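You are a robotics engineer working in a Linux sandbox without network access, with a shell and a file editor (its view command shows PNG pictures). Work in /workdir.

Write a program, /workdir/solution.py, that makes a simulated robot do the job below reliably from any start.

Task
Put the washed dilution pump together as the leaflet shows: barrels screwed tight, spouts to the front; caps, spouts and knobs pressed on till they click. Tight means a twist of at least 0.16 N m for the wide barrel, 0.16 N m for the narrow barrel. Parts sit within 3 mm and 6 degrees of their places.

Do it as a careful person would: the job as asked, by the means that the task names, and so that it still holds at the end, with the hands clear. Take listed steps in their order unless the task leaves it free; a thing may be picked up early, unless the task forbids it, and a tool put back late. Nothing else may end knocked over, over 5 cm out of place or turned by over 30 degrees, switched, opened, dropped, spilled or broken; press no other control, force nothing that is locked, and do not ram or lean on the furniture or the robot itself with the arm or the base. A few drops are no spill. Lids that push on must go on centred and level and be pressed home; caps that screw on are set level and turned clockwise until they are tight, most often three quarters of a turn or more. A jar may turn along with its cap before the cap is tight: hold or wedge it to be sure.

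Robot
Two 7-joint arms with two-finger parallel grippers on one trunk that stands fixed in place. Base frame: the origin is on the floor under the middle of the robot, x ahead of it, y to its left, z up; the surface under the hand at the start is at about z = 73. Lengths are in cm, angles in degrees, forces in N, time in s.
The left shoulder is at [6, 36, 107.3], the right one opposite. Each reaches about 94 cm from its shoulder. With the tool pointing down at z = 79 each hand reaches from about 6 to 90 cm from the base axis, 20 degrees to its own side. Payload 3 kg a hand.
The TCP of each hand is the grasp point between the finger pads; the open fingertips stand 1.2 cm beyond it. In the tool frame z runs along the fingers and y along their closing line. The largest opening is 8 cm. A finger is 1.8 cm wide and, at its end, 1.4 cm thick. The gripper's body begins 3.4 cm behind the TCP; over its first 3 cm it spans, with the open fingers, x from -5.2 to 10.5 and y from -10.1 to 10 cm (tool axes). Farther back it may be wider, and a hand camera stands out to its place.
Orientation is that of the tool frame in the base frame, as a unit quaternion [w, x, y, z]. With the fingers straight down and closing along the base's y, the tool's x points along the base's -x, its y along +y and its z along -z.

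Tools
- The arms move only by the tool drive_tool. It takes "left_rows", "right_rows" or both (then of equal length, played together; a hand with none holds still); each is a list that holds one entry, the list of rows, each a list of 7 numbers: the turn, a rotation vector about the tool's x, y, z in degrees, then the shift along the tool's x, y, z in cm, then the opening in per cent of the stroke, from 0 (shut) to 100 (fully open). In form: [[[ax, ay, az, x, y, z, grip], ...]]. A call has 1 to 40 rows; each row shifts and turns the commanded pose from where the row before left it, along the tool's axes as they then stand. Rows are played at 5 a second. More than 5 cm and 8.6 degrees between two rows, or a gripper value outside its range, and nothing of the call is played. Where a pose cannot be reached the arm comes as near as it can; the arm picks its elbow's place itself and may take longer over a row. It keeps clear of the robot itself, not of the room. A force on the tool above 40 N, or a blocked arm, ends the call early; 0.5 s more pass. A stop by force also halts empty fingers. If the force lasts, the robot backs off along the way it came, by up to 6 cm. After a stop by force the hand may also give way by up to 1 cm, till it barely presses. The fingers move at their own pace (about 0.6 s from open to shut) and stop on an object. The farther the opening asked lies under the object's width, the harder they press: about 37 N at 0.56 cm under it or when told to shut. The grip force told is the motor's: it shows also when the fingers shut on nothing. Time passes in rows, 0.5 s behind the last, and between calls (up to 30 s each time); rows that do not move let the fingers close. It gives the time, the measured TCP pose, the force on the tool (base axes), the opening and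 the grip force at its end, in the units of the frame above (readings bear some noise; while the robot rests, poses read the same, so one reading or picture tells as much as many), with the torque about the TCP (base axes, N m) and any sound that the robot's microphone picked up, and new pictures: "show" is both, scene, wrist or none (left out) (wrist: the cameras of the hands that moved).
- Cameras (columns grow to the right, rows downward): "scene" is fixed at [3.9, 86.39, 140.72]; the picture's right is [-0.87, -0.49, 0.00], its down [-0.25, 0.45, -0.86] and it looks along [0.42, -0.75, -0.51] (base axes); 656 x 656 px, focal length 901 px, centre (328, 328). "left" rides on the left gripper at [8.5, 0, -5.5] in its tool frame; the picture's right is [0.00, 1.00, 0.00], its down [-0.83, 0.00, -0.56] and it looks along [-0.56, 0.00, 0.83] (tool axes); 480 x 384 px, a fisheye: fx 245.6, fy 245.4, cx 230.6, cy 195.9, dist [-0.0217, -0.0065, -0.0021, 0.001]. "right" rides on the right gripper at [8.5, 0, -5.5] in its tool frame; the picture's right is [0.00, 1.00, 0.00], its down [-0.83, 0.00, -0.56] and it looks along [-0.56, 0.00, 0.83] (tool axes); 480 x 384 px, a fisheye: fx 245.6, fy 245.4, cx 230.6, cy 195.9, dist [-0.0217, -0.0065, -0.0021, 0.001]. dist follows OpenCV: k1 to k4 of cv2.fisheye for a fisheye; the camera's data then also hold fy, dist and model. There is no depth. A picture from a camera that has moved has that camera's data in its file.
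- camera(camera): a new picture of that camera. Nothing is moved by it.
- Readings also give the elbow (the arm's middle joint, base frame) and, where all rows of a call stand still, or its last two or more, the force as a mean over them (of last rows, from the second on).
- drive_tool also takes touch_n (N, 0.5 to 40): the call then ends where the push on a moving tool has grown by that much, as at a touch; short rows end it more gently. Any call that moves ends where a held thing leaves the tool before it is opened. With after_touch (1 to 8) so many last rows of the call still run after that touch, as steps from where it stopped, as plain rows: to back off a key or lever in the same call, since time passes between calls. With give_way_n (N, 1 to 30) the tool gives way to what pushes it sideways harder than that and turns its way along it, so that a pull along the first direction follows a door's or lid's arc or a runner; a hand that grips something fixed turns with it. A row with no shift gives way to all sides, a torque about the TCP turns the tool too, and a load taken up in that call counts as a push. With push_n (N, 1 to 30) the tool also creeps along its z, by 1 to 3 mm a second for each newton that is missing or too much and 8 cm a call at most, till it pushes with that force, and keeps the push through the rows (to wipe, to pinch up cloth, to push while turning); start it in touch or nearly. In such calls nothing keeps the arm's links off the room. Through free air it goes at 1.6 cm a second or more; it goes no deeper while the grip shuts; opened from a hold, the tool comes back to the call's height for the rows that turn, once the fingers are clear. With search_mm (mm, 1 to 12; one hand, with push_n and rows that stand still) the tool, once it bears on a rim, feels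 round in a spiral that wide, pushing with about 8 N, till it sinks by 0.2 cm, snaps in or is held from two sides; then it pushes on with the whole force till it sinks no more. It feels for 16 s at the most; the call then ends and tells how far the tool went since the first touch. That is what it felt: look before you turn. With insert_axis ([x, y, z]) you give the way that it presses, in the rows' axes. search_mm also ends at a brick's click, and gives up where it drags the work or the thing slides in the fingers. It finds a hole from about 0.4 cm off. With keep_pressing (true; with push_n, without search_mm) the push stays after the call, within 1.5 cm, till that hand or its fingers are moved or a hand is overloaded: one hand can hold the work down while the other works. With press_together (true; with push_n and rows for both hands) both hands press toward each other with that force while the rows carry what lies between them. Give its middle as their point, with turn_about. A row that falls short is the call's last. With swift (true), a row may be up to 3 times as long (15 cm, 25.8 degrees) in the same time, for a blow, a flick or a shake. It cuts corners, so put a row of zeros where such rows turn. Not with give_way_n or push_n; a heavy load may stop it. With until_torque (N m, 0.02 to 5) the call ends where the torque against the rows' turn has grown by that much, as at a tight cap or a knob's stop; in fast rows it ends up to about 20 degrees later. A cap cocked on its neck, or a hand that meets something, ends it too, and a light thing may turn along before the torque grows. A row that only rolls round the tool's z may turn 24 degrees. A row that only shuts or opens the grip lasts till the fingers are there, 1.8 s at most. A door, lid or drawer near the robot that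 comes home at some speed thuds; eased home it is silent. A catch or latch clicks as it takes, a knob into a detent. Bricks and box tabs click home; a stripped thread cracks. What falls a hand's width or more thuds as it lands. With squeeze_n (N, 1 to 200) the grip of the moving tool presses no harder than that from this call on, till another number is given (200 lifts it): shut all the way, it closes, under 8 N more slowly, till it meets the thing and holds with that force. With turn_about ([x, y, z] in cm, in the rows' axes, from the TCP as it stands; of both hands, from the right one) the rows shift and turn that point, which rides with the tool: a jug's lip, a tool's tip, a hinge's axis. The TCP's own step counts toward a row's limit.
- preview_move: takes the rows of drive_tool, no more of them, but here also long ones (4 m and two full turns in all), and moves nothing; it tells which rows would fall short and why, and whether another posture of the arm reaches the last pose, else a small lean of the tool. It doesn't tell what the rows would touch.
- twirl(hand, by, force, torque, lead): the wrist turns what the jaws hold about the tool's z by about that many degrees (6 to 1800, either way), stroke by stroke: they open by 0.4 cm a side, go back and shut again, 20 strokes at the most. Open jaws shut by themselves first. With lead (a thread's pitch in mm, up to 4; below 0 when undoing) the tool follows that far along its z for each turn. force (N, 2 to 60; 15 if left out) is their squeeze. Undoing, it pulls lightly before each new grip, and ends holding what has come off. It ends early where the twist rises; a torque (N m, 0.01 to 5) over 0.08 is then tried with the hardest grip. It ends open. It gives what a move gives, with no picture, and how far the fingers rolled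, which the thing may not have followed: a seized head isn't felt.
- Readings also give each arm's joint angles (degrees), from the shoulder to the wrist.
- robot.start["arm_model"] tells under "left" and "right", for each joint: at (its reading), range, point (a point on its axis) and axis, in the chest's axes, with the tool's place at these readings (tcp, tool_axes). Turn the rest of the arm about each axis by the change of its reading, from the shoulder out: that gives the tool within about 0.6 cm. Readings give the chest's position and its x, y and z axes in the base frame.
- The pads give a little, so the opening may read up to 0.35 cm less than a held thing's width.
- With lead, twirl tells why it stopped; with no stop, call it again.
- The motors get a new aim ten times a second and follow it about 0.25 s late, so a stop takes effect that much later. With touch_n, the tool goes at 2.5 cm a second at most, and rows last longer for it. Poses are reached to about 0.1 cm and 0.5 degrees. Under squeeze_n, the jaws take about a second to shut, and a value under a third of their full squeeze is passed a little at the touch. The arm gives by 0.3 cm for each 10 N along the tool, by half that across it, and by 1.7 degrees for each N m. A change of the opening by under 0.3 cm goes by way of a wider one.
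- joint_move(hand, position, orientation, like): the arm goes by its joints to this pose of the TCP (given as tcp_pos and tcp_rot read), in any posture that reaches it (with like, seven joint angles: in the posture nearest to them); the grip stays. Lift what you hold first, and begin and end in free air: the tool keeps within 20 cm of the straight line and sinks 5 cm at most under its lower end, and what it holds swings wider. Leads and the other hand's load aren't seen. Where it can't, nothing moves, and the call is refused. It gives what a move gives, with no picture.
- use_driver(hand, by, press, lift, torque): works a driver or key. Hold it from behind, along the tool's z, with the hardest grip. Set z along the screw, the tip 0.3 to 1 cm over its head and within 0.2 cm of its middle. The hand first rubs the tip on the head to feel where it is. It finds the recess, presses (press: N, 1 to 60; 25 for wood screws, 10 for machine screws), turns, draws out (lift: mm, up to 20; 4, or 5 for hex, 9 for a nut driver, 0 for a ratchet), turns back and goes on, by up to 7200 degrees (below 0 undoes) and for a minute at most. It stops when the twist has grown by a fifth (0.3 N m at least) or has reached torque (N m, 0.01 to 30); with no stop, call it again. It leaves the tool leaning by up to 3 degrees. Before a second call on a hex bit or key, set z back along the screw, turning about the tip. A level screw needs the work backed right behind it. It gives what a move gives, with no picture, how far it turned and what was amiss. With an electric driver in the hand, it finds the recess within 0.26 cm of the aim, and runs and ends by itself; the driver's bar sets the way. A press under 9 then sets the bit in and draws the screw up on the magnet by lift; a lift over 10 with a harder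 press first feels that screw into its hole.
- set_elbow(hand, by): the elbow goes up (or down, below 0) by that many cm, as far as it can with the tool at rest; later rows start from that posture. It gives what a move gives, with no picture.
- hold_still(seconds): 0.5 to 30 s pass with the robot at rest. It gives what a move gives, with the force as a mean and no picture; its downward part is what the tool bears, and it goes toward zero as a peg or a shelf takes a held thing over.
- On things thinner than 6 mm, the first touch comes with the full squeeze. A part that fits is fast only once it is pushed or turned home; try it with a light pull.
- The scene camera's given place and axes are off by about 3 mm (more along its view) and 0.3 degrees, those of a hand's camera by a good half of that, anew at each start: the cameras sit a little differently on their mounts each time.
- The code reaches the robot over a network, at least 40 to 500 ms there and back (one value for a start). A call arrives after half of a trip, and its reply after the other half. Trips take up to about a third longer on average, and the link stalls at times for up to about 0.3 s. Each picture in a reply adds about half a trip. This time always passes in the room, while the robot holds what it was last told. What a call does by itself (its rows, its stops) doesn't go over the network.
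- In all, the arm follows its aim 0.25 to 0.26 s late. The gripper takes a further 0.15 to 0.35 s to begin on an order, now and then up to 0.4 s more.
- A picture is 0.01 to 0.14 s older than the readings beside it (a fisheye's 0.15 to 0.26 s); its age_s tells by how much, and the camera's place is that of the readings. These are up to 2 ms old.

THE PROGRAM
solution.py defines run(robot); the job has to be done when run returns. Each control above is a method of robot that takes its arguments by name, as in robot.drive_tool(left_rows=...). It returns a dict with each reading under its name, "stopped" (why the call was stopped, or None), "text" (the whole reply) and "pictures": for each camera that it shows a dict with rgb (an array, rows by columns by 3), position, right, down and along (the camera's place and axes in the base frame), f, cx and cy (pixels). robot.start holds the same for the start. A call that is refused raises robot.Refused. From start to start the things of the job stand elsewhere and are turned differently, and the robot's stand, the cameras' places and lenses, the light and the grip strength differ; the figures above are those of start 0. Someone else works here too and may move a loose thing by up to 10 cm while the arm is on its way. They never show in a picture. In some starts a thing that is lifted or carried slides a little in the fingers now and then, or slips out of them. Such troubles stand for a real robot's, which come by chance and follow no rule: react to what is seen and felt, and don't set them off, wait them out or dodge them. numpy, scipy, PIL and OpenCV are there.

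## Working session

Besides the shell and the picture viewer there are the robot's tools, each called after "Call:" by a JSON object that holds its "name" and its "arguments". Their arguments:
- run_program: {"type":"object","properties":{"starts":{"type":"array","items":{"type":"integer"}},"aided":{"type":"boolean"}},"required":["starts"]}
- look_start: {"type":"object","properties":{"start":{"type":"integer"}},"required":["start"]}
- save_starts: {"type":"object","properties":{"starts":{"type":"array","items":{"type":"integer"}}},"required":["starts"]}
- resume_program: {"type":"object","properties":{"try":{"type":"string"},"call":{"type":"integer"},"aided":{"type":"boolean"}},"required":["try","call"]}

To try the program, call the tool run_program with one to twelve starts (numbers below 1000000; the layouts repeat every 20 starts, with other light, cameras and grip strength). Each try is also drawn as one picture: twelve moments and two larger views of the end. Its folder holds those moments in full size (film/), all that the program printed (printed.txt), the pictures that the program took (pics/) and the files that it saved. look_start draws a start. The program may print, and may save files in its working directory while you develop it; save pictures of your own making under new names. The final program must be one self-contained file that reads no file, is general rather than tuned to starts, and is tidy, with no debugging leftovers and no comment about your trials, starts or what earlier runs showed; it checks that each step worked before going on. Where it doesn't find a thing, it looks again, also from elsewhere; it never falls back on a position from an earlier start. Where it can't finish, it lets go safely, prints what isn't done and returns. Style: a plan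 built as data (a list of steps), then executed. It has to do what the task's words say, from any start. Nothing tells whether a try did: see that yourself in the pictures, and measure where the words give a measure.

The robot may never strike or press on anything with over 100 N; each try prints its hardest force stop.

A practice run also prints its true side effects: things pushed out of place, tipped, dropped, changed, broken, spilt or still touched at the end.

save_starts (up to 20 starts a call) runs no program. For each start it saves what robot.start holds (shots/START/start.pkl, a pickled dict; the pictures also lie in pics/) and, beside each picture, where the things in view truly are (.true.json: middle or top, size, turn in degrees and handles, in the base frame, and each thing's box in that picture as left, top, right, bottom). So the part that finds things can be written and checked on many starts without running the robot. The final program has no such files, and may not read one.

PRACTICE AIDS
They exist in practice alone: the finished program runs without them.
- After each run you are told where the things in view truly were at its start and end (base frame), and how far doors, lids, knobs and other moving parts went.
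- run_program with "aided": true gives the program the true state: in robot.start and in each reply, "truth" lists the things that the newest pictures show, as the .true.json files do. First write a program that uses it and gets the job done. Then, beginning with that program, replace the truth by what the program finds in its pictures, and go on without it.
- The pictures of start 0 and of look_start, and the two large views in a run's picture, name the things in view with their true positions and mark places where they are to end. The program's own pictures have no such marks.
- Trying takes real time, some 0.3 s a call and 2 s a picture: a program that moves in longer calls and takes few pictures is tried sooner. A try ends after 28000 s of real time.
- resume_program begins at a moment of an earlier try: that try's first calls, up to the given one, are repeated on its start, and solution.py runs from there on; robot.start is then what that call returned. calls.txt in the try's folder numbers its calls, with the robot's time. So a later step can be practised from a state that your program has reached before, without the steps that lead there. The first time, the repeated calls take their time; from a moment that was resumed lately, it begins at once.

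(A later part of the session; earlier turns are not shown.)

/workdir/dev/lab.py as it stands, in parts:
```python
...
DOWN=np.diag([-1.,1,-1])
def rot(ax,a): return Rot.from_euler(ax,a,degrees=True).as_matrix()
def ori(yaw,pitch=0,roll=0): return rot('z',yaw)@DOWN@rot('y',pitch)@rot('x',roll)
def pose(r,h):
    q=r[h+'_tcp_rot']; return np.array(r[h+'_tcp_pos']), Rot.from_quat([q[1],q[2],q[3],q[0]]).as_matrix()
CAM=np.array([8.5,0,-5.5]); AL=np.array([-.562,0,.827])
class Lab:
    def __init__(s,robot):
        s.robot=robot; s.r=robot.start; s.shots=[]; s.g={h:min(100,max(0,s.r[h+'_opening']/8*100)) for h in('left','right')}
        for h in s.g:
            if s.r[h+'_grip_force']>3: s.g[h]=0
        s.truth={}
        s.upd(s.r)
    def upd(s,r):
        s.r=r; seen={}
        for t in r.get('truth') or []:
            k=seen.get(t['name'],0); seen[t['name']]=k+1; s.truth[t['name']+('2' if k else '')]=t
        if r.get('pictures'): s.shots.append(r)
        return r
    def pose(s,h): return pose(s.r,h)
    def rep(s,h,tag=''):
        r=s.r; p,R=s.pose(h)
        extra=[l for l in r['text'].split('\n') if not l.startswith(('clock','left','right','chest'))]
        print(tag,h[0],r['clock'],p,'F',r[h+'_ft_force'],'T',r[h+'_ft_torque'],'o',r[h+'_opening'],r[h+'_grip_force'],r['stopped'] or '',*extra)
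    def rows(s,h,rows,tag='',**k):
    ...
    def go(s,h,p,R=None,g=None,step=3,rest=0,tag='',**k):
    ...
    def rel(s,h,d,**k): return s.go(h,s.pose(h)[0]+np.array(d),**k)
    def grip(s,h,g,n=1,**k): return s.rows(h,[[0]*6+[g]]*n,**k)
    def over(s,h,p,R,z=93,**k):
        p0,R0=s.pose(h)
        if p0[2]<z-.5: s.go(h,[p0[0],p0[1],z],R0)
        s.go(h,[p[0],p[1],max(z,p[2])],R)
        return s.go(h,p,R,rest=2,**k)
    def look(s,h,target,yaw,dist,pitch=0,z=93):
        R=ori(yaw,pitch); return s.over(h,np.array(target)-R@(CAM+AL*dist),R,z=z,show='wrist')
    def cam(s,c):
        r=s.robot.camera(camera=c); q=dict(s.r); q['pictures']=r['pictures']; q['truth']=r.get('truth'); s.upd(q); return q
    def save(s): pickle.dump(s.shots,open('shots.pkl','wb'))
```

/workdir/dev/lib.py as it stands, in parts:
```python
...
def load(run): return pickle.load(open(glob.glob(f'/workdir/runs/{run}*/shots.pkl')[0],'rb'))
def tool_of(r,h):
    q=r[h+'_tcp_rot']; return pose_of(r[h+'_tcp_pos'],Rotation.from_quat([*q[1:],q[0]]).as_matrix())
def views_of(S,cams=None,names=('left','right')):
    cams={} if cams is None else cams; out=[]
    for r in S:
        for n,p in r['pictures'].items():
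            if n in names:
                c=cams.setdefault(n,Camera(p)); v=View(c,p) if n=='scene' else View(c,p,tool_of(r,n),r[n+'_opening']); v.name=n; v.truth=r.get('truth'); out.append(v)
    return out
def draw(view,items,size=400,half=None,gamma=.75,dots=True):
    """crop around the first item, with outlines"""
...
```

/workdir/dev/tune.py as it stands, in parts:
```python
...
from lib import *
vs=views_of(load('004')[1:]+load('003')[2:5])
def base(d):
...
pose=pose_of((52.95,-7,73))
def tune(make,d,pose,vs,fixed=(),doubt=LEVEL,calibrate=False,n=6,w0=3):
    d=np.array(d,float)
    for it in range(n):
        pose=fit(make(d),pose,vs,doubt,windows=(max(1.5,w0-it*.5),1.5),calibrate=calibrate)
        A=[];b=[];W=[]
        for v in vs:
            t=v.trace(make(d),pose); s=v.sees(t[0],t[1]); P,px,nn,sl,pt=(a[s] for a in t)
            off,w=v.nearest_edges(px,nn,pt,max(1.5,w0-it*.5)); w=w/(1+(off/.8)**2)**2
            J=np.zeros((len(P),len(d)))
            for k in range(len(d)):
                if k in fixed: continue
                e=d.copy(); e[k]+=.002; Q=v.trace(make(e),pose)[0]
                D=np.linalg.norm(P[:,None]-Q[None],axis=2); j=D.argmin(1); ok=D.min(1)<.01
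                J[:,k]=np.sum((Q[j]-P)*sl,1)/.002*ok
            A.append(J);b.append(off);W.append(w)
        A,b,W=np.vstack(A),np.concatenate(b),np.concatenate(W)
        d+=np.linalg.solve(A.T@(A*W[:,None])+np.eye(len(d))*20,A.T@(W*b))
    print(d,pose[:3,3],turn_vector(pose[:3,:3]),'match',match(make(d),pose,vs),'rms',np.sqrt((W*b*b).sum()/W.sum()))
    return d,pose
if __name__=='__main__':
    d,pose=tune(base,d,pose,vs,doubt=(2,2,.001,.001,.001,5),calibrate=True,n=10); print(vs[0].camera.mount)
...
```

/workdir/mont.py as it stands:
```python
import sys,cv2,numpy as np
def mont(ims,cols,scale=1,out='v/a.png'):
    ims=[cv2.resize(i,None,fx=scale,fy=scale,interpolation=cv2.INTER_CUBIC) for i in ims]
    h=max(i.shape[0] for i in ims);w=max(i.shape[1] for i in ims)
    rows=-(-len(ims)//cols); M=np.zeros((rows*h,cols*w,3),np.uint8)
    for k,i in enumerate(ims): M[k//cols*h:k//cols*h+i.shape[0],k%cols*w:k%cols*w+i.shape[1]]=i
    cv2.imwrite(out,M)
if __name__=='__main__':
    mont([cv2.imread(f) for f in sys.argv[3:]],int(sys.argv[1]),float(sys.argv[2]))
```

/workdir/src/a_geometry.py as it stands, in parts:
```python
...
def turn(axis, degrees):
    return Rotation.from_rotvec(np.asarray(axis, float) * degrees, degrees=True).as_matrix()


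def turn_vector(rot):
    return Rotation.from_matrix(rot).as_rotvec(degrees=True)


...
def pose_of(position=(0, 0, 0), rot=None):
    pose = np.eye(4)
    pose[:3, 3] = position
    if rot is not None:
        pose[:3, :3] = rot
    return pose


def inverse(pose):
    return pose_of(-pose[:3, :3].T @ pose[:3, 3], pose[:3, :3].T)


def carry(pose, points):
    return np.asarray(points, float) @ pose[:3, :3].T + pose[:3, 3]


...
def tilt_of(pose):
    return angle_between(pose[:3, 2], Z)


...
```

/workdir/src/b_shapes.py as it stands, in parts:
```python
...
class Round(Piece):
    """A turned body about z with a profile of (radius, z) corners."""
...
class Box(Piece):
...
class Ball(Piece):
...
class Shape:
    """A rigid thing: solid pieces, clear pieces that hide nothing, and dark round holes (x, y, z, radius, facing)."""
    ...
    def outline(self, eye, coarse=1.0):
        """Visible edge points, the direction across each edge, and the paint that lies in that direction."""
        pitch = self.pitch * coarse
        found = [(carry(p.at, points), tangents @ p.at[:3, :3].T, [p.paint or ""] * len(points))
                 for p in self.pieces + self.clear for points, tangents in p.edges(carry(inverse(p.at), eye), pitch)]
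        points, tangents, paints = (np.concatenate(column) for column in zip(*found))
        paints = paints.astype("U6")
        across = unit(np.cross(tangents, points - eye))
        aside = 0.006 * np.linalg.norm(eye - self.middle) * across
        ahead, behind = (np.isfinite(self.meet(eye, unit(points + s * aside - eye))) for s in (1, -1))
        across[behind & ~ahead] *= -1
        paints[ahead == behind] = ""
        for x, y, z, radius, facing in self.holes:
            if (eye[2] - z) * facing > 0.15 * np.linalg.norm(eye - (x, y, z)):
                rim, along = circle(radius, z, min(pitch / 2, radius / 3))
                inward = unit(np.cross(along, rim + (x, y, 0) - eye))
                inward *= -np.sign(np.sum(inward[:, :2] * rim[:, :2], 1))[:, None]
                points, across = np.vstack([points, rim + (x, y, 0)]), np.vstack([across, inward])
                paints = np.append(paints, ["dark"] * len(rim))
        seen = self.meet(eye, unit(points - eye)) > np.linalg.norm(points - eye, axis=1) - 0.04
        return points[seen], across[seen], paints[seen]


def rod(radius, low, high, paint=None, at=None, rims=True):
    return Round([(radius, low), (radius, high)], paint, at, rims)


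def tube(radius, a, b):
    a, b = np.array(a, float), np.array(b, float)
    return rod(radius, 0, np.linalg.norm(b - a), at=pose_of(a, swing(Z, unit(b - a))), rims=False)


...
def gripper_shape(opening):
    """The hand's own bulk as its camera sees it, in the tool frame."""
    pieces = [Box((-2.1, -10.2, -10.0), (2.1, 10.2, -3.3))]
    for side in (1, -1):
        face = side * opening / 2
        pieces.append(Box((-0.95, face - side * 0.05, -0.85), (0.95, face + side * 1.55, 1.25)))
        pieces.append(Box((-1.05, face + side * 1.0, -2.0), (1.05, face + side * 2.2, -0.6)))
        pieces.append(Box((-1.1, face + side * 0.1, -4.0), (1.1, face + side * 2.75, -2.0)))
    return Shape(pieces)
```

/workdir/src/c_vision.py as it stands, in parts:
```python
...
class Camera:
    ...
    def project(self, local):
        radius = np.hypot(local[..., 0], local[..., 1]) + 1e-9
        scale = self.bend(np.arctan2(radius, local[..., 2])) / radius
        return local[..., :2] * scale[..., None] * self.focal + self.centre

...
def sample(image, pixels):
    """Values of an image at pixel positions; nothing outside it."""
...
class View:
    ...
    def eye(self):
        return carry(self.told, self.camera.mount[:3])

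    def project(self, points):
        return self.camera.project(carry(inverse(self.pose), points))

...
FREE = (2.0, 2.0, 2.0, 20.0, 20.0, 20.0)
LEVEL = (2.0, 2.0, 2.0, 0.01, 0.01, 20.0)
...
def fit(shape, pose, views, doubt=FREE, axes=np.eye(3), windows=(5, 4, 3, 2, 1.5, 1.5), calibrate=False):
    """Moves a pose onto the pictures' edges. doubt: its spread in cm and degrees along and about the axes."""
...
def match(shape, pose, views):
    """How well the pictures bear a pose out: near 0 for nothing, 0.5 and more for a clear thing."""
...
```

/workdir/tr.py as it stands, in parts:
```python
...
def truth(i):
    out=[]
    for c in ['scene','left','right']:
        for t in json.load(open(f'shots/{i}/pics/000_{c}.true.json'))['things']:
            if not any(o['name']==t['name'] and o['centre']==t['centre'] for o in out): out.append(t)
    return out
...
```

View /workdir/v/a.png

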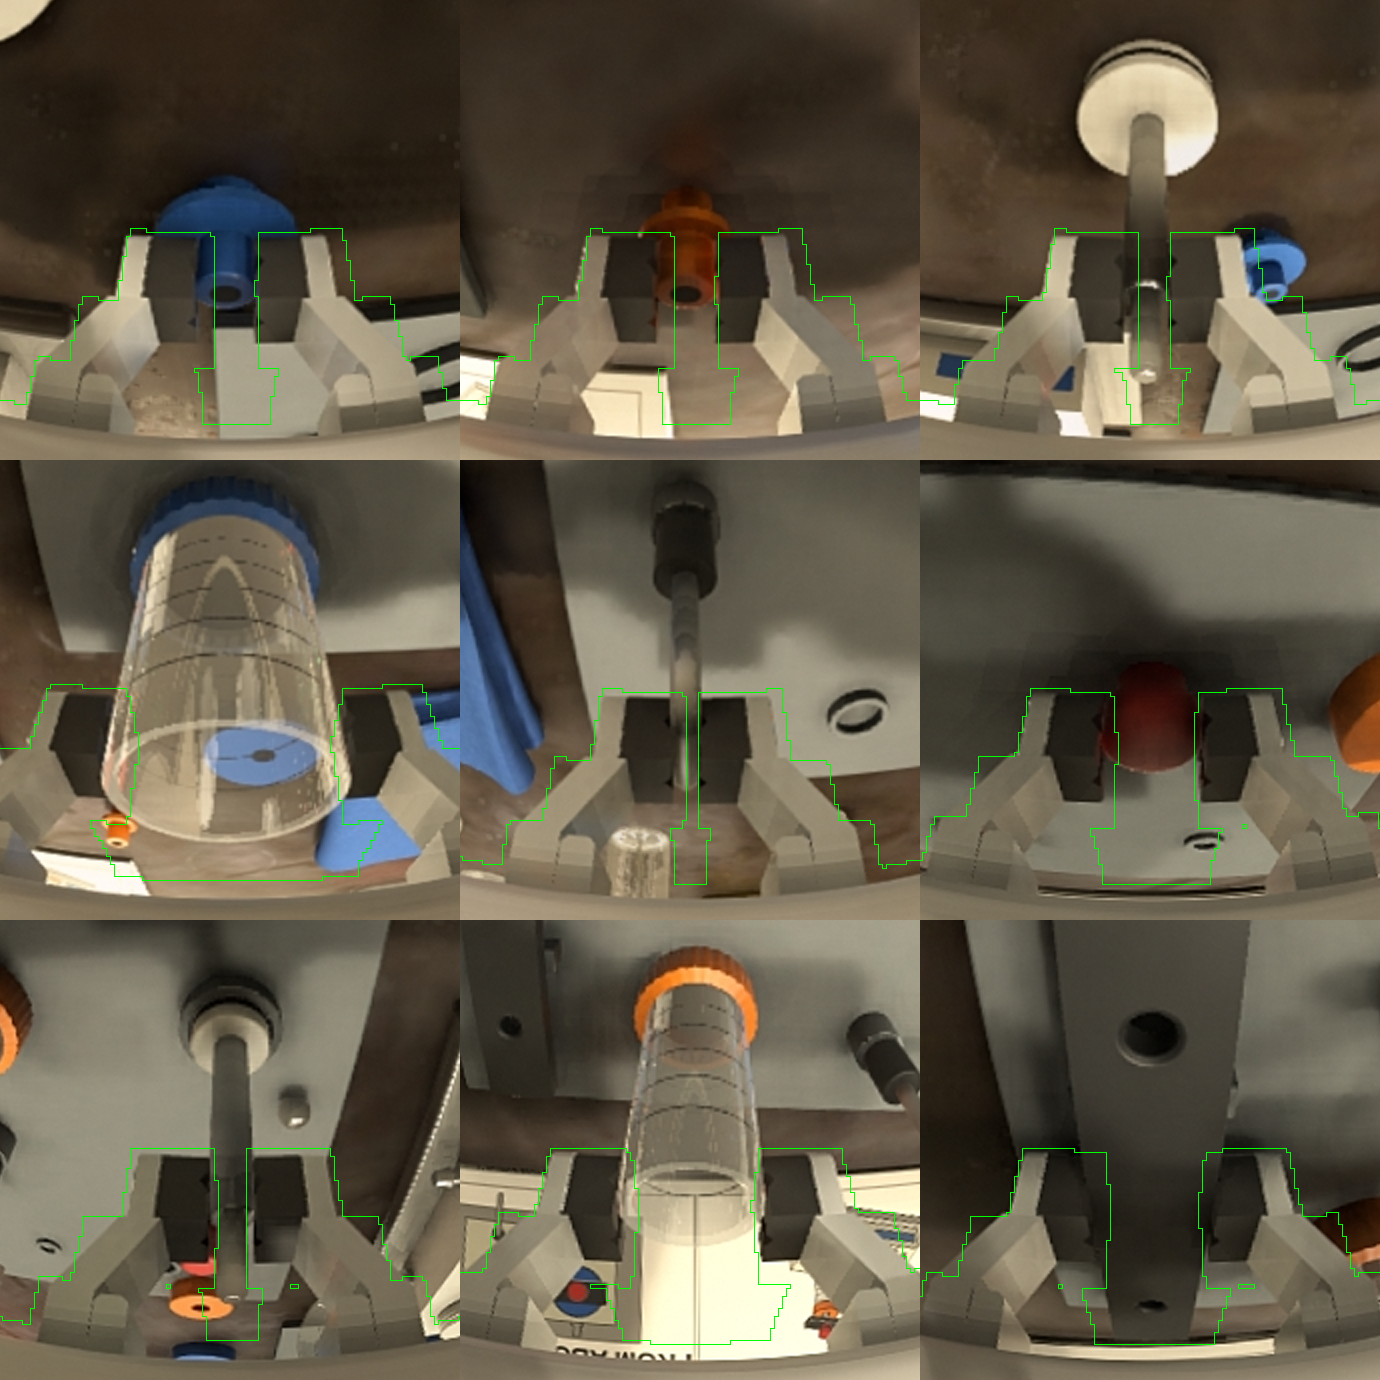

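```bash
cd /workdir; python3 - <<'E'
s=open('dev/lab.py').read()
s=s.replace("""r['stopped'] or '',*extra)""","""'STOP' if r['stopped'] else '',*[e.replace('the commanded pose now lies on the row\\'s line, as far along as the tool got','').replace('the force on the tool changed by as much as was asked','touch') for e in extra if not e.startswith('stops so')])""")
s+='''
    def tr(s,*names):
        r=s.cam('scene')
        for t in r['truth']:
            if any(n in t['name'] for n in names) and 'yaw' in t: print('    ',t['name'],t['centre'],t['yaw'],t['tilt'],t['foot_top_z'])
    def park(s,h): s.over(h,[40,45 if h=='left' else -42,108],ori(0),z=104)
    def settle(s,h,p,R=None,tol=.04,**k):
        p=np.array(p,float)
        for i in range(6):
            s.go(h,p,R,rest=1)
            if np.linalg.norm(s.err[0][:2])<tol: break
        print('   settle',i+1,s.err[0])
    def pick(s,h,name,z,yaw=0,w=50,sq=20,xy=None,zt=95):
        c=s.truth[name]['centre'] if xy is None else xy; p=[c[0],c[1],z]
        s.over(h,[c[0],c[1],z+3],ori(yaw),g=w,z=zt); s.go(h,p,touch_n=6,step=.5); s.settle(h,p,tol=.06)
        off=np.array(c[:2])-s.pose(h)[0][:2]; R=s.pose(h)[1]
        s.grip(h,0,squeeze_n=sq,tag=name); s.zg=s.pose(h)[0][2]; s.offx=float(off@R[:2,0])
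        s.rel(h,[0,0,2],step=.7)
    def to(s,h,xy,z,yaw=0,zt=95):
        R=ori(yaw); p=np.array([*(np.array(xy)-s.offx*R[:2,0]),z]); s.over(h,p+[0,0,1],R,z=zt); s.settle(h,p,R)
'''
open('dev/lab.py','w').write(s)
E
cat > solution.py <<'E'
import sys; sys.path.insert(0,'/workdir/dev')
from lab import *
sys.stdout=open('log.txt','w',buffering=1)
W=np.array([54.63,-2.46]); N=np.array([54.59,-11.64])
def run(robot):
    L=Lab(robot)
    L.park('right'); h='left'
    L.pick(h,'large valve ball',74.35,yaw=90,w=45); L.to(h,W,80.2,0); L.grip(h,40,tag='rel'); L.rel(h,[0,0,6],show='wrist'); L.park(h); L.tr('ball')
    h='right'
    L.pick(h,'small valve ball',75.15,yaw=-57,w=35); L.to(h,N,80.2,0); L.grip(h,30,tag='rel'); L.rel(h,[0,0,6],show='wrist'); L.park(h); L.tr('ball')
    h='left'
    for name,c in (('blue valve cage',W),('orange valve cage',N)):
        L.pick(h,name,75.9,w=45,yaw=0); L.to(h,c,L.zg+5.8+.3,0)
        L.rel(h,[0,0,-2],step=.2,touch_n=3,tag='down')
        L.grip(h,0,n=3,push_n=8,search_mm=4,tag='search'); L.grip(h,35,tag='rel'); L.rel(h,[0,0,6],show='wrist')
    L.park(h); L.tr('cage','ball')
    for h,name,c,w in (('left','wide barrel',W,85),('right','narrow barrel',N,60)):
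        L.pick(h,name,81.5,w=w,yaw=0 if h=='left' else -90,zt=97); L.to(h,c,L.zg+5+1,0,zt=98)
        L.rel(h,[0,0,-3],step=.2,touch_n=3,tag='down')
        L.grip(h,0,n=3,push_n=5,tag='push',show='wrist')
        for k in range(3):
            L.upd(robot.twirl(hand=h,by=720,force=30,torque=.25,lead=2)); L.rep(h,'twirl'); L.g[h]=L.r[h+'_opening']/8*100
            L.tr('barrel')
            if L.r['stopped'] or 'twist' in L.r['text']: break
        L.grip(h,w); L.rel(h,[0,0,6],show='wrist'); L.park(h)
    L.tr('barrel','cage','ball')
    L.save()
E
```

```text
(no output)
```

Call:
{"name": "run_program", "arguments": {"starts": [0], "aided": true}}

```text
start 0: the program ran to its end; ended at 335 s after 143 calls; force stops 8, the hardest at 50 N; side effects: none; picture: runs/007_start0/film.png
truly, at the start (base frame, cm): large valve ball middle [28.8, 16.4, 73.9], turned -174.0 degrees; blue valve cage middle [41.3, 9.0, 74.3], turned 38.0 degrees; wide plunger middle [34.2, 4.6, 77.7], turned -109.0 degrees; small valve ball middle [65.4, -14.4, 74.4], turned 41.0 degrees; orange valve cage middle [77.5, 8.5, 74.3], turned -55.0 degrees; narrow plunger middle [67.7, -18.0, 78.5], turned 176.0 degrees; handle bar middle [71.7, -24.3, 75.2], turned 176.0 degrees; wide barrel middle [59.5, 14.8, 78.0], turned -106.0 degrees; blue barrel cap middle [70.0, 16.5, 73.6], turned -97.0 degrees; spout middle [60.0, 26.3, 77.2], turned 180.0 degrees; red knob middle [55.2, 41.9, 73.9], turned 101.0 degrees; narrow barrel middle [76.2, -18.6, 78.0], turned 176.0 degrees; orange barrel cap middle [69.8, 1.2, 74.4], turned 45.0 degrees; spout middle [77.8, -10.1, 77.2], turned 176.0 degrees; red knob middle [69.0, -5.1, 74.7], turned 109.0 degrees; white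 spray button middle [51.2, -35.5, 83.9], slid to -0.0 (shut 0.0, open 0.5)
truly, at the end (base frame, cm): blue valve cage middle [54.6, -2.5, 79.4], turned 42.0 degrees; wide plunger middle [34.2, 4.6, 77.7], turned -109.0 degrees; small valve ball middle [65.4, -14.4, 74.4], turned 41.0 degrees; orange valve cage middle [54.6, -11.5, 79.4], turned -33.0 degrees; narrow plunger middle [67.7, -17.9, 78.5], turned 175.0 degrees; handle bar middle [71.7, -24.3, 75.2], turned 176.0 degrees; wide barrel middle [54.6, -2.5, 82.3], turned -98.0 degrees; blue barrel cap middle [70.0, 16.5, 73.6], turned -97.0 degrees; spout middle [60.0, 26.3, 77.2], turned 180.0 degrees; red knob middle [55.2, 41.9, 73.9], turned 101.0 degrees; narrow barrel middle [76.3, -18.5, 78.0], turned -171.0 degrees; orange barrel cap middle [69.8, 1.2, 74.4], turned 45.0 degrees; spout middle [77.8, -10.0, 77.2], turned 176.0 degrees; red knob middle [69.0, -5.1, 74.7], turned 109.0 degrees; blue spray button middle [52.0, 45.0, 83.7], slid to -0.0 (shut 0.0, open 0.5); white spray button middle [51.2, -35.5, 83.9], slid to -0.0 (shut 0.0, open 0.5)
truly, parts that move: white spray button slides from 0 (shut) to 5 (open) mm: -0 at the start, -0 to -0 on the way, -0 at the end; blue spray button slides from 0 (shut) to 5 (open) mm: -0 at the start, -0 to -0 on the way, -0 at the end
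```

```bash
cd /workdir; cut -c1-420 runs/007_start0/log.txt
```

```text
   settle 1 [0.01 0.01 0.02]
large valve ball l 16.7 [28.8  16.41 74.36] F [0.5, 0.4, 0.1] T [-0.01, 0.02, 0.01] o 1.65 18.2 
  off [ 0.41  0.04 -0.1 ] [-0.08  0.08 -0.  ]
   settle 6 [ 0.05 -0.03  0.24]
rel l 34.5 [54.68 -2.5  80.44] F [0.2, 0.7, -0.7] T [0.0, 0.0, 0.01] o 3.14 0.1 
  off [-0.24  0.07 -1.18] [0.   0.   0.11]
  off [-0.46 -0.08  0.18] [0.   0.11 0.23]
     large valve ball [54.6, -2.5, 76.9] 96.0 0 [76.0, 77.8]
     small valve ball [65.4, -14.4, 74.4] 41.0 0 [73.8, 75.0]
  off [0.1  0.02 0.43] [-0.14 -0.97  0.13]
   settle 6 [1.14 0.52 2.74]
small valve ball r 61.0 [ 66.58 -13.87  77.92] F [0.5, 0.5, 5.2] T [-0.25, 0.0, 0.04] o 0.0 0.1 
   settle 6 [0.05 0.03 0.23]
rel r 78.6 [ 54.77 -11.62  80.43] F [1.0, -0.6, 0.3] T [0.03, -0.01, -0.01] o 2.39 0.0 
  off [-0.11 -0.22 -1.18] [-0.23  0.34  0.  ]
     large valve ball [54.6, -2.5, 76.9] 96.0 0 [76.0, 77.8]
     small valve ball [65.4, -14.4, 74.4] 41.0 0 [73.8, 75.0]
   settle 2 [-0.01  0.03 -0.04]
blue valve cage l 99.6 [41.29  9.03 75.87] F [0.0, 0.0, -0.2] T [0.01, -0.03, 0.01] o 1.22 19.8 
   settle 6 [-0.02  0.02  0.01]
down l 116.1 [54.57 -2.49 81.22] F [0.5, -0.3, -0.2] T [-0.06, 0.0, 0.02] o 1.21 19.5 STOP stopped in row 6 (left hand): touch; 
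search l 123.1 [54.68 -2.46 80.79] F [-0.7, -0.3, -0.3] T [-0.01, 0.05, 0.02] o 1.22 20.4 STOP the left tool went since the first touch: [0.1, 0.02, -0.06] stopped in row 3 (left hand): it sank and bears again, or is held from two sides; the commanded pose is now the measured one
rel l 124.5 [54.68 -2.46 80.78] F [0.3, 0.4, 0.7] T [0.02, -0.02, -0.01] o 2.8 0.0 
  off [ 0.02  0.39 -0.12] [ 0.23 -0.23  0.11]
   settle 1 [ 0.05  0.02 -0.03]
orange valve cage l 137.4 [77.55  8.51 75.87] F [0.1, 0.2, -0.3] T [-0.01, -0.02, 0.0] o 1.24 17.4 
   settle 6 [0.06 0.03 0.  ]
down l 154.2 [ 54.7  -11.6   81.93] F [-0.6, -0.3, -0.4] T [0.02, 0.01, 0.01] o 1.24 17.5 STOP stopped in row 2 (left hand): touch; 
search l 157.3 [ 54.63 -11.59  80.87] F [-0.3, 0.1, 0.1] T [-0.02, -0.05, -0.01] o 1.24 18.1 STOP the left tool went since the first touch: [-0.06, 0.04, -1.02] stopped in row 3 (left hand): it sank and bears again, or is held from two sides; the commanded pose is now the measured one
rel l 158.5 [ 54.63 -11.6   80.87] F [-0.2, 0.0, 0.3] T [-0.02, 0.03, -0.03] o 2.82 0.2 
     blue valve cage [54.6, -2.5, 79.4] 42.0 0 [78.0, 80.7]
     small valve ball [65.4, -14.4, 74.4] 41.0 0 [73.8, 75.0]
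     orange valve cage [54.6, -11.6, 79.4] -33.0 0 [78.0, 80.7]
   settle 1 [-0.02  0.02 -0.06]
wide barrel l 181.0 [59.49 14.82 81.45] F [0.3, -0.9, 0.6] T [-0.04, 0.01, 0.02] o 4.83 17.6 
   settle 6 [0.06 0.02 0.01]
down l 197.1 [54.73 -2.44 86.84] F [-0.1, 0.1, 0.1] T [0.0, 0.04, -0.02] o 4.83 17.3 STOP stopped in row 6 (left hand): touch; 
push l 198.4 [54.61 -2.51 86.56] F [-3.0, -0.9, 5.5] T [0.06, 0.03, 0.01] o 4.83 17.9 
twirl l 242.5 [54.54 -2.5  86.09] F [-0.4, 0.1, 0.3] T [0.0, 0.01, -0.01] o 7.3 0.0  fingers rolled: 720.0 strokes: 5
     wide barrel [54.6, -2.5, 82.6] -106.0 0 [78.3, 86.8]
     blue barrel cap [70.0, 16.5, 73.6] -97.0 0 [73.0, 74.3]
     narrow barrel [76.2, -18.6, 78.0] 176.0 0 [73.8, 82.3]
     orange barrel cap [69.8, 1.2, 74.4] 45.0 0 [73.8, 75.1]
twirl l 281.8 [54.63 -2.47 85.81] F [-0.2, 0.5, -0.1] T [-0.05, 0.02, -0.02] o 7.23 0.0 STOP fingers rolled: 341.0 strokes: 4 stopped: the twist at the wrist rose to the torque asked for
     wide barrel [54.6, -2.5, 82.3] -98.0 0 [78.0, 86.5]
     blue barrel cap [70.0, 16.5, 73.6] -97.0 0 [73.0, 74.3]
     narrow barrel [76.2, -18.6, 78.0] 176.0 0 [73.8, 82.3]
     orange barrel cap [69.8, 1.2, 74.4] 45.0 0 [73.8, 75.1]
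   settle 1 [ 0.01 -0.01 -0.01]
narrow barrel r 303.6 [ 76.21 -18.61  81.49] F [0.1, 0.1, 0.1] T [-0.01, 0.03, -0.01] o 2.9 17.7 
   settle 4 [0.02 0.03 0.01]
down r 320.8 [ 54.5  -11.76  84.53] F [0.3, -0.1, -0.3] T [0.02, -0.05, 0.03] o 0.0 29.1 
push r 322.1 [ 54.51 -11.74  83.93] F [0.1, -0.1, -0.3] T [0.01, 0.0, -0.03] o 0.0 28.3 
twirl r 324.6 [ 54.51 -11.74  83.95] F [-1.0, 0.8, -0.1] T [-0.02, -0.01, 0.02] o 0.0 28.8 STOP fingers rolled: 0.0 strokes: 0 stopped: the jaws are shut, and hold nothing
     wide barrel [54.6, -2.5, 82.3] -98.0 0 [78.0, 86.5]
     blue barrel cap [70.0, 16.5, 73.6] -97.0 0 [73.0, 74.3]
     narrow barrel [76.3, -18.5, 78.0] -171.0 0 [73.8, 82.3]
     orange barrel cap [69.8, 1.2, 74.4] 45.0 0 [73.8, 75.1]
  off [-0.03  0.44 -0.02] [ 0.11  0.   -0.11]
     blue valve cage [54.6, -2.5, 79.4] 42.0 0 [78.0, 80.7]
     small valve ball [65.4, -14.4, 74.4] 41.0 0 [73.8, 75.0]
     orange valve cage [54.6, -11.5, 79.4] -33.0 0 [78.0, 80.7]
     wide barrel [54.6, -2.5, 82.3] -98.0 0 [78.0, 86.5]
     blue barrel cap [70.0, 16.5, 73.6] -97.0 0 [73.0, 74.3]
     narrow barrel [76.3, -18.5, 78.0] -171.0 0 [73.8, 82.3]
     orange barrel cap [69.8, 1.2, 74.4] 45.0 0 [73.8, 75.1]
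```

```bash
cd /workdir; python3 - <<'E'
s=open('src/b_shapes.py').read()
s+='''
def cage_shape(skirt, flange, paint):
    profile = [(skirt - 0.12, 0), (skirt, 0.15), (skirt, 1.2), (flange, 1.2), (flange, 1.5), (0.6, 1.5), (0.6, 2.7)]
    return Shape([Round(profile, paint)], holes=[(0, 0, 2.7, 0.3, 1)], pitch=0.15)


def cap_shape(radius, paint):
    return Shape([rod(radius, 0, 1.3, paint)], holes=[(0, 0, 1.3, 0.5, 1)], pitch=radius / 10)


def barrel_shape(collar, radius, paint):
    return Shape([rod(collar, 0, 1.7, paint)], clear=[rod(radius, 1.7, 8.5)], pitch=collar / 10)


def plunger_shape(radius):
    return Shape([rod(radius, 0, 0.6), rod(radius, 0.6, 1.05, "dark"), rod(radius, 1.05, 1.65, "white"),
                  Round([(0.45, 1.65), (0.45, 7.55), (0.27, 7.55), (0.27, 9.35)])], pitch=0.25)


KNOB = Shape([Round([(0.75, 0), (0.75, 0.6), (1.05, 1.0), (1.05, 1.7), (0.85, 1.9)], "red")],
             holes=[(0, 0, 0, 0.32, -1)], pitch=0.15)

'''
open('src/b_shapes.py','w').write(s)
E
cat > t.py <<'E'
import sys; sys.path.insert(0,'dev')
from tune import *
base_pose=pose_of((52.92,-7.04,73))
for name,sh,p in (('cap',cap_shape(1.8,'orange'),(69.8,1.2,73.8)),('knob',KNOB,(69,-5.1,73.8)),('cage',cage_shape(.88,1.55,'blue'),(41.3,9,73)),('plunger',plunger_shape(2),(34.2,4.6,73))):
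    q=fit(sh,pose_of(p),vs,LEVEL); print(name,q[:3,3]-p,match(sh,q,vs))
S=load('006')[1:]; v6=views_of(S)
for k,name,sh,p in ((0,'cage',cage_shape(.88,1.55,'blue'),(41.3,9,73)),(3,'plunger',plunger_shape(2),(34.2,4.6,73)),(4,'barrel',barrel_shape(2.7,2.42,'blue'),(59.5,14.8,73.8)),(6,'knob',KNOB,(69,-5.1,73.8)),(9,'barrel',barrel_shape(1.8,1.45,'orange'),(76.2,-18.6,73.8))):
    q=fit(sh,pose_of(p),[v6[4*k]],LEVEL); print(name,v6[4*k].name,q[:3,3]-p,match(sh,q,[v6[4*k]]))
for r in S[:1]+S[24:25]:
    for n,p in r['pictures'].items(): v=views_of([r])[0]; print(n,(inverse(v.tool)@v.told)[:3])
E
python3 t.py; sed -n '125,143p' runs/007_start0/calls.txt | tr '\n' ';'
```

```text
cap [ 0.22  0.2  -0.46] 0.7171868711036923
knob [ 0.3   0.05 -0.5 ] 0.6854539939757717
cage [-0.25  0.3  -0.41] 0.6322019638226928
plunger [-0.36  0.25 -0.39] 0.47792649065821413
cage left [-0.08 -0.13 -0.1 ] 0.3779461049643661
plunger left [-0.09 -0.16  0.03] 0.36999578169397046
barrel left [ 0.14 -0.07 -0.13] 0.30299027613572305
knob right [ 0.13 -0.03 -0.22] 0.33916792127158785
barrel right [0.02 0.01 0.01] 0.27845951991294887
left [[-0.   -0.83 -0.56  8.55]
 [ 1.   -0.    0.   -0.08]
 [-0.   -0.56  0.83 -5.53]]
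right [[-0.   -0.83 -0.56  8.52]
 [ 1.   -0.    0.   -0.06]
 [-0.   -0.56  0.83 -5.48]]
125 303.6 s drive_tool;126 304.9 s drive_tool;127 307.1 s drive_tool;128 310.3 s drive_tool;129 312.3 s drive_tool;130 313.5 s drive_tool;131 314.6 s drive_tool;132 315.8 s drive_tool;133 317.0 s drive_tool;134 320.8 s drive_tool;135 322.1 s drive_tool;136 324.6 s twirl;137 324.8 s camera;138 326.5 s drive_tool;139 327.7 s drive_tool;140 329.6 s drive_tool;141 332.8 s drive_tool;142 334.2 s drive_tool;143 334.4 s camera;
```

```bash
cd /workdir; python3 - <<'E'
s=open('dev/tune.py').read()
i=s.index('vs=views_of'); j=s.index('def tune')
k=s.index("if __name__")
open('dev/tune.py','w').write(s[:i]+s[j:k]+'''
import copy
def group(items):
    ps=[];cl=[];holes=[]
    for sh,p in items:
        for q in sh.pieces: q=copy.copy(q); q.at=pose_of(p)@q.at; ps.append(q)
        for q in sh.clear: q=copy.copy(q); q.at=pose_of(p)@q.at; cl.append(q)
        holes+=[(x+p[0],y+p[1],z+p[2],r,f) for x,y,z,r,f in sh.holes]
    return Shape(ps,holes,cl,.2)
def base(d):
    lx,ly,h,px,py,ph,bx,by,sx,bh,r1,r2,h1,h2,hs=d
    return Shape([Box((-px,-py,0),(px,py,ph),None),Box((-lx,-ly,ph),(lx,ly,h),'white'),rod(r1,h,bh,at=pose_of((bx,by,0))),rod(r2,h,bh,at=pose_of((bx,-by,0)))],
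      holes=[(bx,by,bh,h1,1),(bx,-by,bh,h2,1),(sx,by,h,hs,1),(sx,-by,h,hs,1)],pitch=.4)
''')
s=open('src/c_vision.py').read()
s=s.replace("aside = 0.006 * np.linalg.norm(eye - self.middle) * across","XX")
open('src/c_vision.py','w').write(s)
s=open('src/b_shapes.py').read()
s=s.replace("aside = 0.006 * np.linalg.norm(eye - self.middle) * across","aside = 0.006 * np.linalg.norm(eye - points, axis=1, keepdims=True) * across")
s=s.replace("face - side * 0.05, -0.85), (0.95, face + side * 1.55, 1.25)","face + side * 0.2, -0.7), (0.9, face + side * 1.5, 1.15)").replace("Box((-0.95, face + side * 0.2","Box((-0.9, face + side * 0.2")
s=s.replace("Box((-1.1, face + side * 0.1, -4.0), (1.1, face + side * 2.75, -2.0))","Box((-1.1, face + side * 1.0, -4.0), (1.1, face + side * 2.75, -2.0))")
open('src/b_shapes.py','w').write(s)
E
cat > t.py <<'E'
import sys; sys.path.insert(0,'dev')
from tune import *
cams={}
vs=views_of(load('004')[1:]+load('003')[1:8]+load('005')[1:2],cams)
vl=views_of(load('003')[8:11],cams)
G=group([(cap_shape(1.8,'orange'),(69.8,1.2,73.8)),(KNOB,(69,-5.1,73.8)),(cage_shape(.88,1.55,'blue'),(41.3,9,73)),(plunger_shape(2),(34.2,4.6,73)),(barrel_shape(1.8,1.45,'orange'),(76.2,-18.6,73.8)),(plunger_shape(1.15),(67.7,-18,73.8)),(cap_shape(2.7,'blue'),(70,16.5,73)),(cage_shape(.58,1.05,'orange'),(77.5,8.5,73)),(Shape([Ball(.9)]),(28.8,16.4,73))])
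for v in (vs,vl):
    fit(G,np.eye(4),v,[1e-4]*6,calibrate=True,windows=(4,3,3,2,2,1.5,1.5,1.5)); print(v[0].camera.mount,match(G,np.eye(4),v))
d=np.array([5.2,8.6,5,6.6,11,1.4,1.7,4.5,-3.8,6.2,2.2,1.3,.95,.65,.47])
d,pose=tune(base,d,pose_of((52.9,-7.04,73)),vs[:10],doubt=(2,2,.001,.001,.001,5),n=6)
pickle.dump({k:c.mount for k,c in cams.items()},open('mount0.pkl','wb'))
v6=views_of(load('006')[1:],cams)
al=vs+vl
def near(p,v): return [w for w in v if np.linalg.norm(w.eye-p)<26]
def spout(d):
    a,b,r,h,rt,w,e,c=d
    pts=[(0,0,b),(0,0,h-c),(-c*.3,0,h-c*.3),(-c,0,h),(-w+c,0,h),(-w+c*.3,0,h-c*.3),(-w,0,h-c),(-w,0,e)]
    return Shape([rod(r,a,b,'dark')]+[tube(rt,p,q) for p,q in zip(pts,pts[1:])],pitch=.2)
p=pose_of((77.9,-11.9,73.9),turn(Z,-94)@turn(Y,-4))
w=near(p[:3,3],vs); print(len(w))
d,p=tune(spout,[1.2,3.2,.75,6.3,.28,4.3,4.2,.9],p,w,doubt=FREE,n=8,w0=4)
ims=[draw(v,[(spout(d),p)],size=330) for v in w[:4]]
p=pose_of((60,24.4,73.9),turn(Z,-90)@turn(Y,-4)); w=[vl[0],v6[20],v6[21]]; p=fit(spout(d),p,w); print(p[:3,3],turn_vector(p[:3,:3]),tilt_of(p))
ims+=[draw(v,[(spout(d),p)],size=330) for v in w]
def bar(d): return Shape([Box((-d[0],-d[1],0),(d[0],d[1],.8),'dark')],holes=[(d[2],0,.8,d[3],1),(-d[2],0,.8,d[3],1)],pitch=.3)
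p=pose_of((71.7,-24.3,74.8),turn(Z,-4)); w=near(p[:3,3],vs)+[v6[40]]
d,p=tune(bar,[7.5,1.2,4.5,.4],p,w,doubt=LEVEL)
ims+=[draw(v,[(bar(d),p)],size=330) for v in (w[-1],)]
def pl(d): return Shape([rod(d[0],0,d[1]),rod(d[0],d[1],d[2],'dark'),rod(d[0],d[2],d[3],'white'),Round([(d[4],d[3]),(d[4],d[5]),(d[6],d[5]),(d[6],d[7])])],pitch=.2)
w=[vl[1],vl[2],v6[12]]+near(np.array([34,4,76]),vs)
d,p=tune(pl,[2,.6,1.05,1.65,.45,7.55,.27,9.35],pose_of((34.2,4.6,73)),w,doubt=(1,1,.001,.001,.001,.001))
ims+=[draw(v,[(pl(d),p)],size=330) for v in w[:2]]
def br(d): return Shape([rod(d[0],0,d[1],'orange')],clear=[rod(d[2],d[1],d[3])],pitch=.2)
w=[v6[36]]+near(np.array([76,-18,78]),vs)
d,p=tune(br,[1.8,1.7,1.45,8.5],pose_of((76.2,-18.6,73.8)),w,doubt=(1,1,.001,.001,.001,.001))
ims+=[draw(v,[(br(d),p)],size=330) for v in w[:2]]
mont(ims,4)
E
python3 t.py
```

```text
[ 0.01  0.12  0.01 -0.3   0.07 -0.04] 0.5578602470526033
[ 0.2   0.1   0.08 -0.49  0.14  0.05] 0.5043756645850188
[ 5.15  8.56  4.91  6.58 10.98  1.29  1.69  4.53 -3.76  6.08  2.21  1.32  0.95  0.64  0.45] [52.88 -7.06 73.  ] [-0.   -0.   -0.19] match 0.7512093813897723 rms 0.3822171733973628
3
[1.32 3.31 0.79 6.26 0.24 4.22 4.2  0.78] [ 77.74 -12.32  73.93] [ -8.99  -4.83 -98.02] match 0.4015585280473122 rms 0.4160693507736011
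[59.92 23.72 73.84] [-14.05 -13.89 -90.72] 17.734574816671415
[7.51 1.21 4.53 0.38] [ 71.68 -24.25  74.78] [ 0.    0.   -3.76] match 0.2998077876142393 rms 0.43875059574803704
[2.01 0.49 0.86 1.5  0.45 7.51 0.3  9.3 ] [34.16  4.61 73.  ] [-0. -0.  0.] match 0.5919557070600394 rms 0.3771105808349077
[1.86 1.7  1.48 8.49] [ 76.18 -18.61  73.8 ] [0. 0. 0.] match 0.4807684619064784 rms 0.4915968041791358
```

View /workdir/v/a.png

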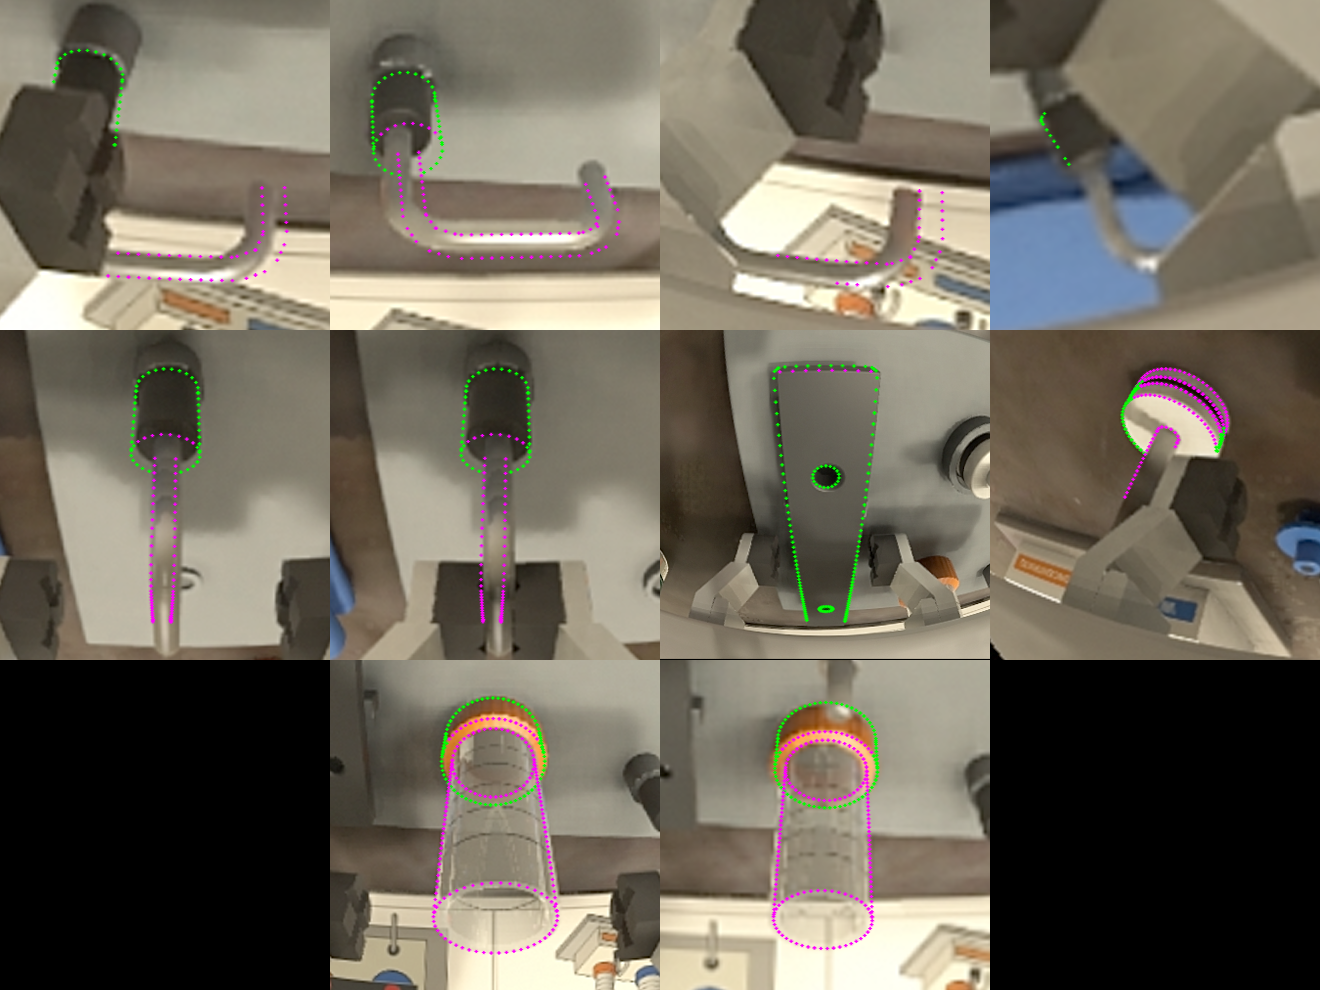

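```bash
cd /workdir; cat > solution.py <<'E'
import sys; sys.path.insert(0,'/workdir/dev')
from lab import *
sys.stdout=open('log.txt','w',buffering=1)
def run(robot):
    L=Lab(robot)
    # hands seen by each other
    L.go('left',[50,16,96],ori(0)); L.go('right',[55,-30,102],ori(0)); L.go('right',[58.5,-12,102],rot('x',90)@DOWN,rest=2); L.cam('right')
    L.go('left',[50,16,96],ori(-90),rest=2); L.cam('right')
    L.go('left',[50,12,112],ori(0),rest=2); L.cam('right')
    L.go('left',[50,30,104],ori(0)); L.go('right',[55,-30,102],ori(0)); L.park('right')
    h='left'
    for yaw,pitch,d in((0,-10,17),(-90,0,17),(-150,0,17),(60,0,17),(0,25,14)): L.look(h,[60,26,78],yaw,d,pitch,z=88)
    L.pick(h,'spout',80.7,yaw=-90,w=40); L.rel(h,[0,0,12]); L.go(h,[50,14,103],ori(0)); L.cam(h)
    L.go('right',[55,-30,102],ori(0)); L.go('right',[58.5,-5.5,100],rot('x',90)@DOWN)
    L.go(h,[50,0,104],ori(0),rest=2); L.cam('right'); L.go(h,[50,-1,110],rest=2); L.cam('right')
    L.go(h,[50,14,104]); L.park(h); L.go('right',[55,-30,102],ori(0))
    h='right'
    for yaw,pitch,roll,d in((0,35,0,18),(0,-25,0,22),(0,10,35,20),(0,10,-35,20),(90,30,0,18),(90,-10,0,24),(-70,30,0,18),(170,10,0,20),(0,20,0,30)):
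        R=ori(yaw,pitch,roll); L.over(h,np.array([53,-7,78])-R@(CAM+AL*d),R,z=92,show='wrist')
    L.save()
E
```

```text
(no output)
```

Call:
{"name": "run_program", "arguments": {"starts": [0], "aided": true}}

```text
start 0: the program ran to its end; ended at 141 s after 71 calls; force stops 0; side effects: none; picture: runs/008_start0/film.png
truly, at the start (base frame, cm): large valve ball middle [28.8, 16.4, 73.9], turned -174.0 degrees; blue valve cage middle [41.3, 9.0, 74.3], turned 38.0 degrees; wide plunger middle [34.2, 4.6, 77.7], turned -109.0 degrees; small valve ball middle [65.4, -14.4, 74.4], turned 41.0 degrees; orange valve cage middle [77.5, 8.5, 74.3], turned -55.0 degrees; narrow plunger middle [67.7, -18.0, 78.5], turned 176.0 degrees; handle bar middle [71.7, -24.3, 75.2], turned 176.0 degrees; wide barrel middle [59.5, 14.8, 78.0], turned -106.0 degrees; blue barrel cap middle [70.0, 16.5, 73.6], turned -97.0 degrees; spout middle [60.0, 26.3, 77.2], turned 180.0 degrees; red knob middle [55.2, 41.9, 73.9], turned 101.0 degrees; narrow barrel middle [76.2, -18.6, 78.0], turned 176.0 degrees; orange barrel cap middle [69.8, 1.2, 74.4], turned 45.0 degrees; spout middle [77.8, -10.1, 77.2], turned 176.0 degrees; red knob middle [69.0, -5.1, 74.7], turned 109.0 degrees; white spray button middle [51.2, -35.5, 83.9], slid to -0.0 (shut 0.0, open 0.5)
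truly, at the end (base frame, cm): large valve ball middle [28.8, 16.4, 73.9], turned -174.0 degrees; blue valve cage middle [41.3, 9.0, 74.3], turned 38.0 degrees; wide plunger middle [34.2, 4.6, 77.7], turned -109.0 degrees; orange valve cage middle [77.5, 8.5, 74.3], turned -55.0 degrees; narrow plunger middle [67.7, -18.0, 78.5], turned 176.0 degrees; handle bar middle [71.7, -24.3, 75.2], turned 176.0 degrees; wide barrel middle [59.5, 14.8, 78.0], turned -106.0 degrees; blue barrel cap middle [70.0, 16.5, 73.6], turned -97.0 degrees; spout middle [56.6, 24.8, 74.3], turned 158.0 degrees; red knob middle [55.2, 41.9, 73.9], turned 101.0 degrees; narrow barrel middle [76.2, -18.6, 78.0], turned 176.0 degrees; orange barrel cap middle [69.8, 1.2, 74.4], turned 45.0 degrees; spout middle [77.8, -10.1, 77.2], turned 176.0 degrees; red knob middle [69.0, -5.1, 74.7], turned 109.0 degrees; pump base middle [53.0, -7.0, 76.1], turned -90.0 degrees; blue spray button middle [52.0, 45.0, 83.7], slid to -0.0 (shut 0.0, open 0.5)
truly, parts that move: white spray button slides from 0 (shut) to 5 (open) mm: -0 at the start, -0 to -0 on the way, -0 at the end; blue spray button slides from 0 (shut) to 5 (open) mm: -0 at the start, -0 to -0 on the way, -0 at the end
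```

```bash
cd /workdir; cut -c1-200 runs/008_start0/log.txt; cat > t.py <<'E'
import sys; sys.path.insert(0,'dev')
from lib import *
S=load('008')[1:]; cams={}
vs=views_of(S,cams)
for k,m in pickle.load(open('mount0.pkl','rb')).items(): cams[k].mount=m
ims=[]
def plane(i,u,w,half,c,sc):
    T=tool_of(S[i],'left'); v=vs[i]
    B,A=np.meshgrid(np.arange(-half,half,1/sc)+c[1],np.arange(-half,half,1/sc)+c[0],indexing='ij')
    P=carry(T,A[...,None]*u+B[...,None]*w)
    im=sample(v.pixels,v.project(P))[...,::-1].copy(); im=(255*(im/255.)**.8).astype(np.uint8)
    st=2 if half>8 else 1
    for k in range(-30,30,st):
        y=int((k-c[1]+half)*sc); cv2.line(im,(0,y),(12,y),(0,160,0),1); cv2.putText(im,str(k),(14,y+4),0,.4,(0,120,0))
        x=int((k-c[0]+half)*sc); cv2.line(im,(x,0),(x,12),(0,160,0),1); cv2.putText(im,str(k),(x-6,24),0,.4,(0,120,0))
    print(i,carry(inverse(T),v.eye)); ims.append(im)
plane(0,X,Z,15,(0,-12),20); plane(1,Y,Z,15,(0,-12),20); plane(9,X,Z,4,(0,3.5),75); plane(2,X,Z,15,(0,-12),20)
mont(ims,2)
E
python3 t.py
```

```text
  off [0.24 0.37 0.16] [ 0.32 -0.09 34.13]
  off [0.28 0.46 1.51] [ 0.16 -0.04 34.13]
  off [-3.41 -0.47  0.08] [ 20.76 -19.33  92.45]
  off [-3.41 -0.47  4.84] [ 20.76 -19.33  92.45]
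   settle 1 [0.02 0.03 0.06]
spout l 62.6 [60.03 26.35 80.76] F [-0.2, 0.7, 0.0] T [0.0, 0.02, -0.05] o 0.52 18.8 
  off [ 0.08 -1.13 -0.18] [ 7.18 -6.19 47.57]
  off [ 0.03 -1.04  2.59] [ 7.18 -6.19 47.57]
0 [ -0.31 -33.52  -5.55]
1 [-33.43   0.11  -6.1 ]
9 [ -0.1  -11.05   3.85]
2 [ -0.07 -29.49  10.44]
```

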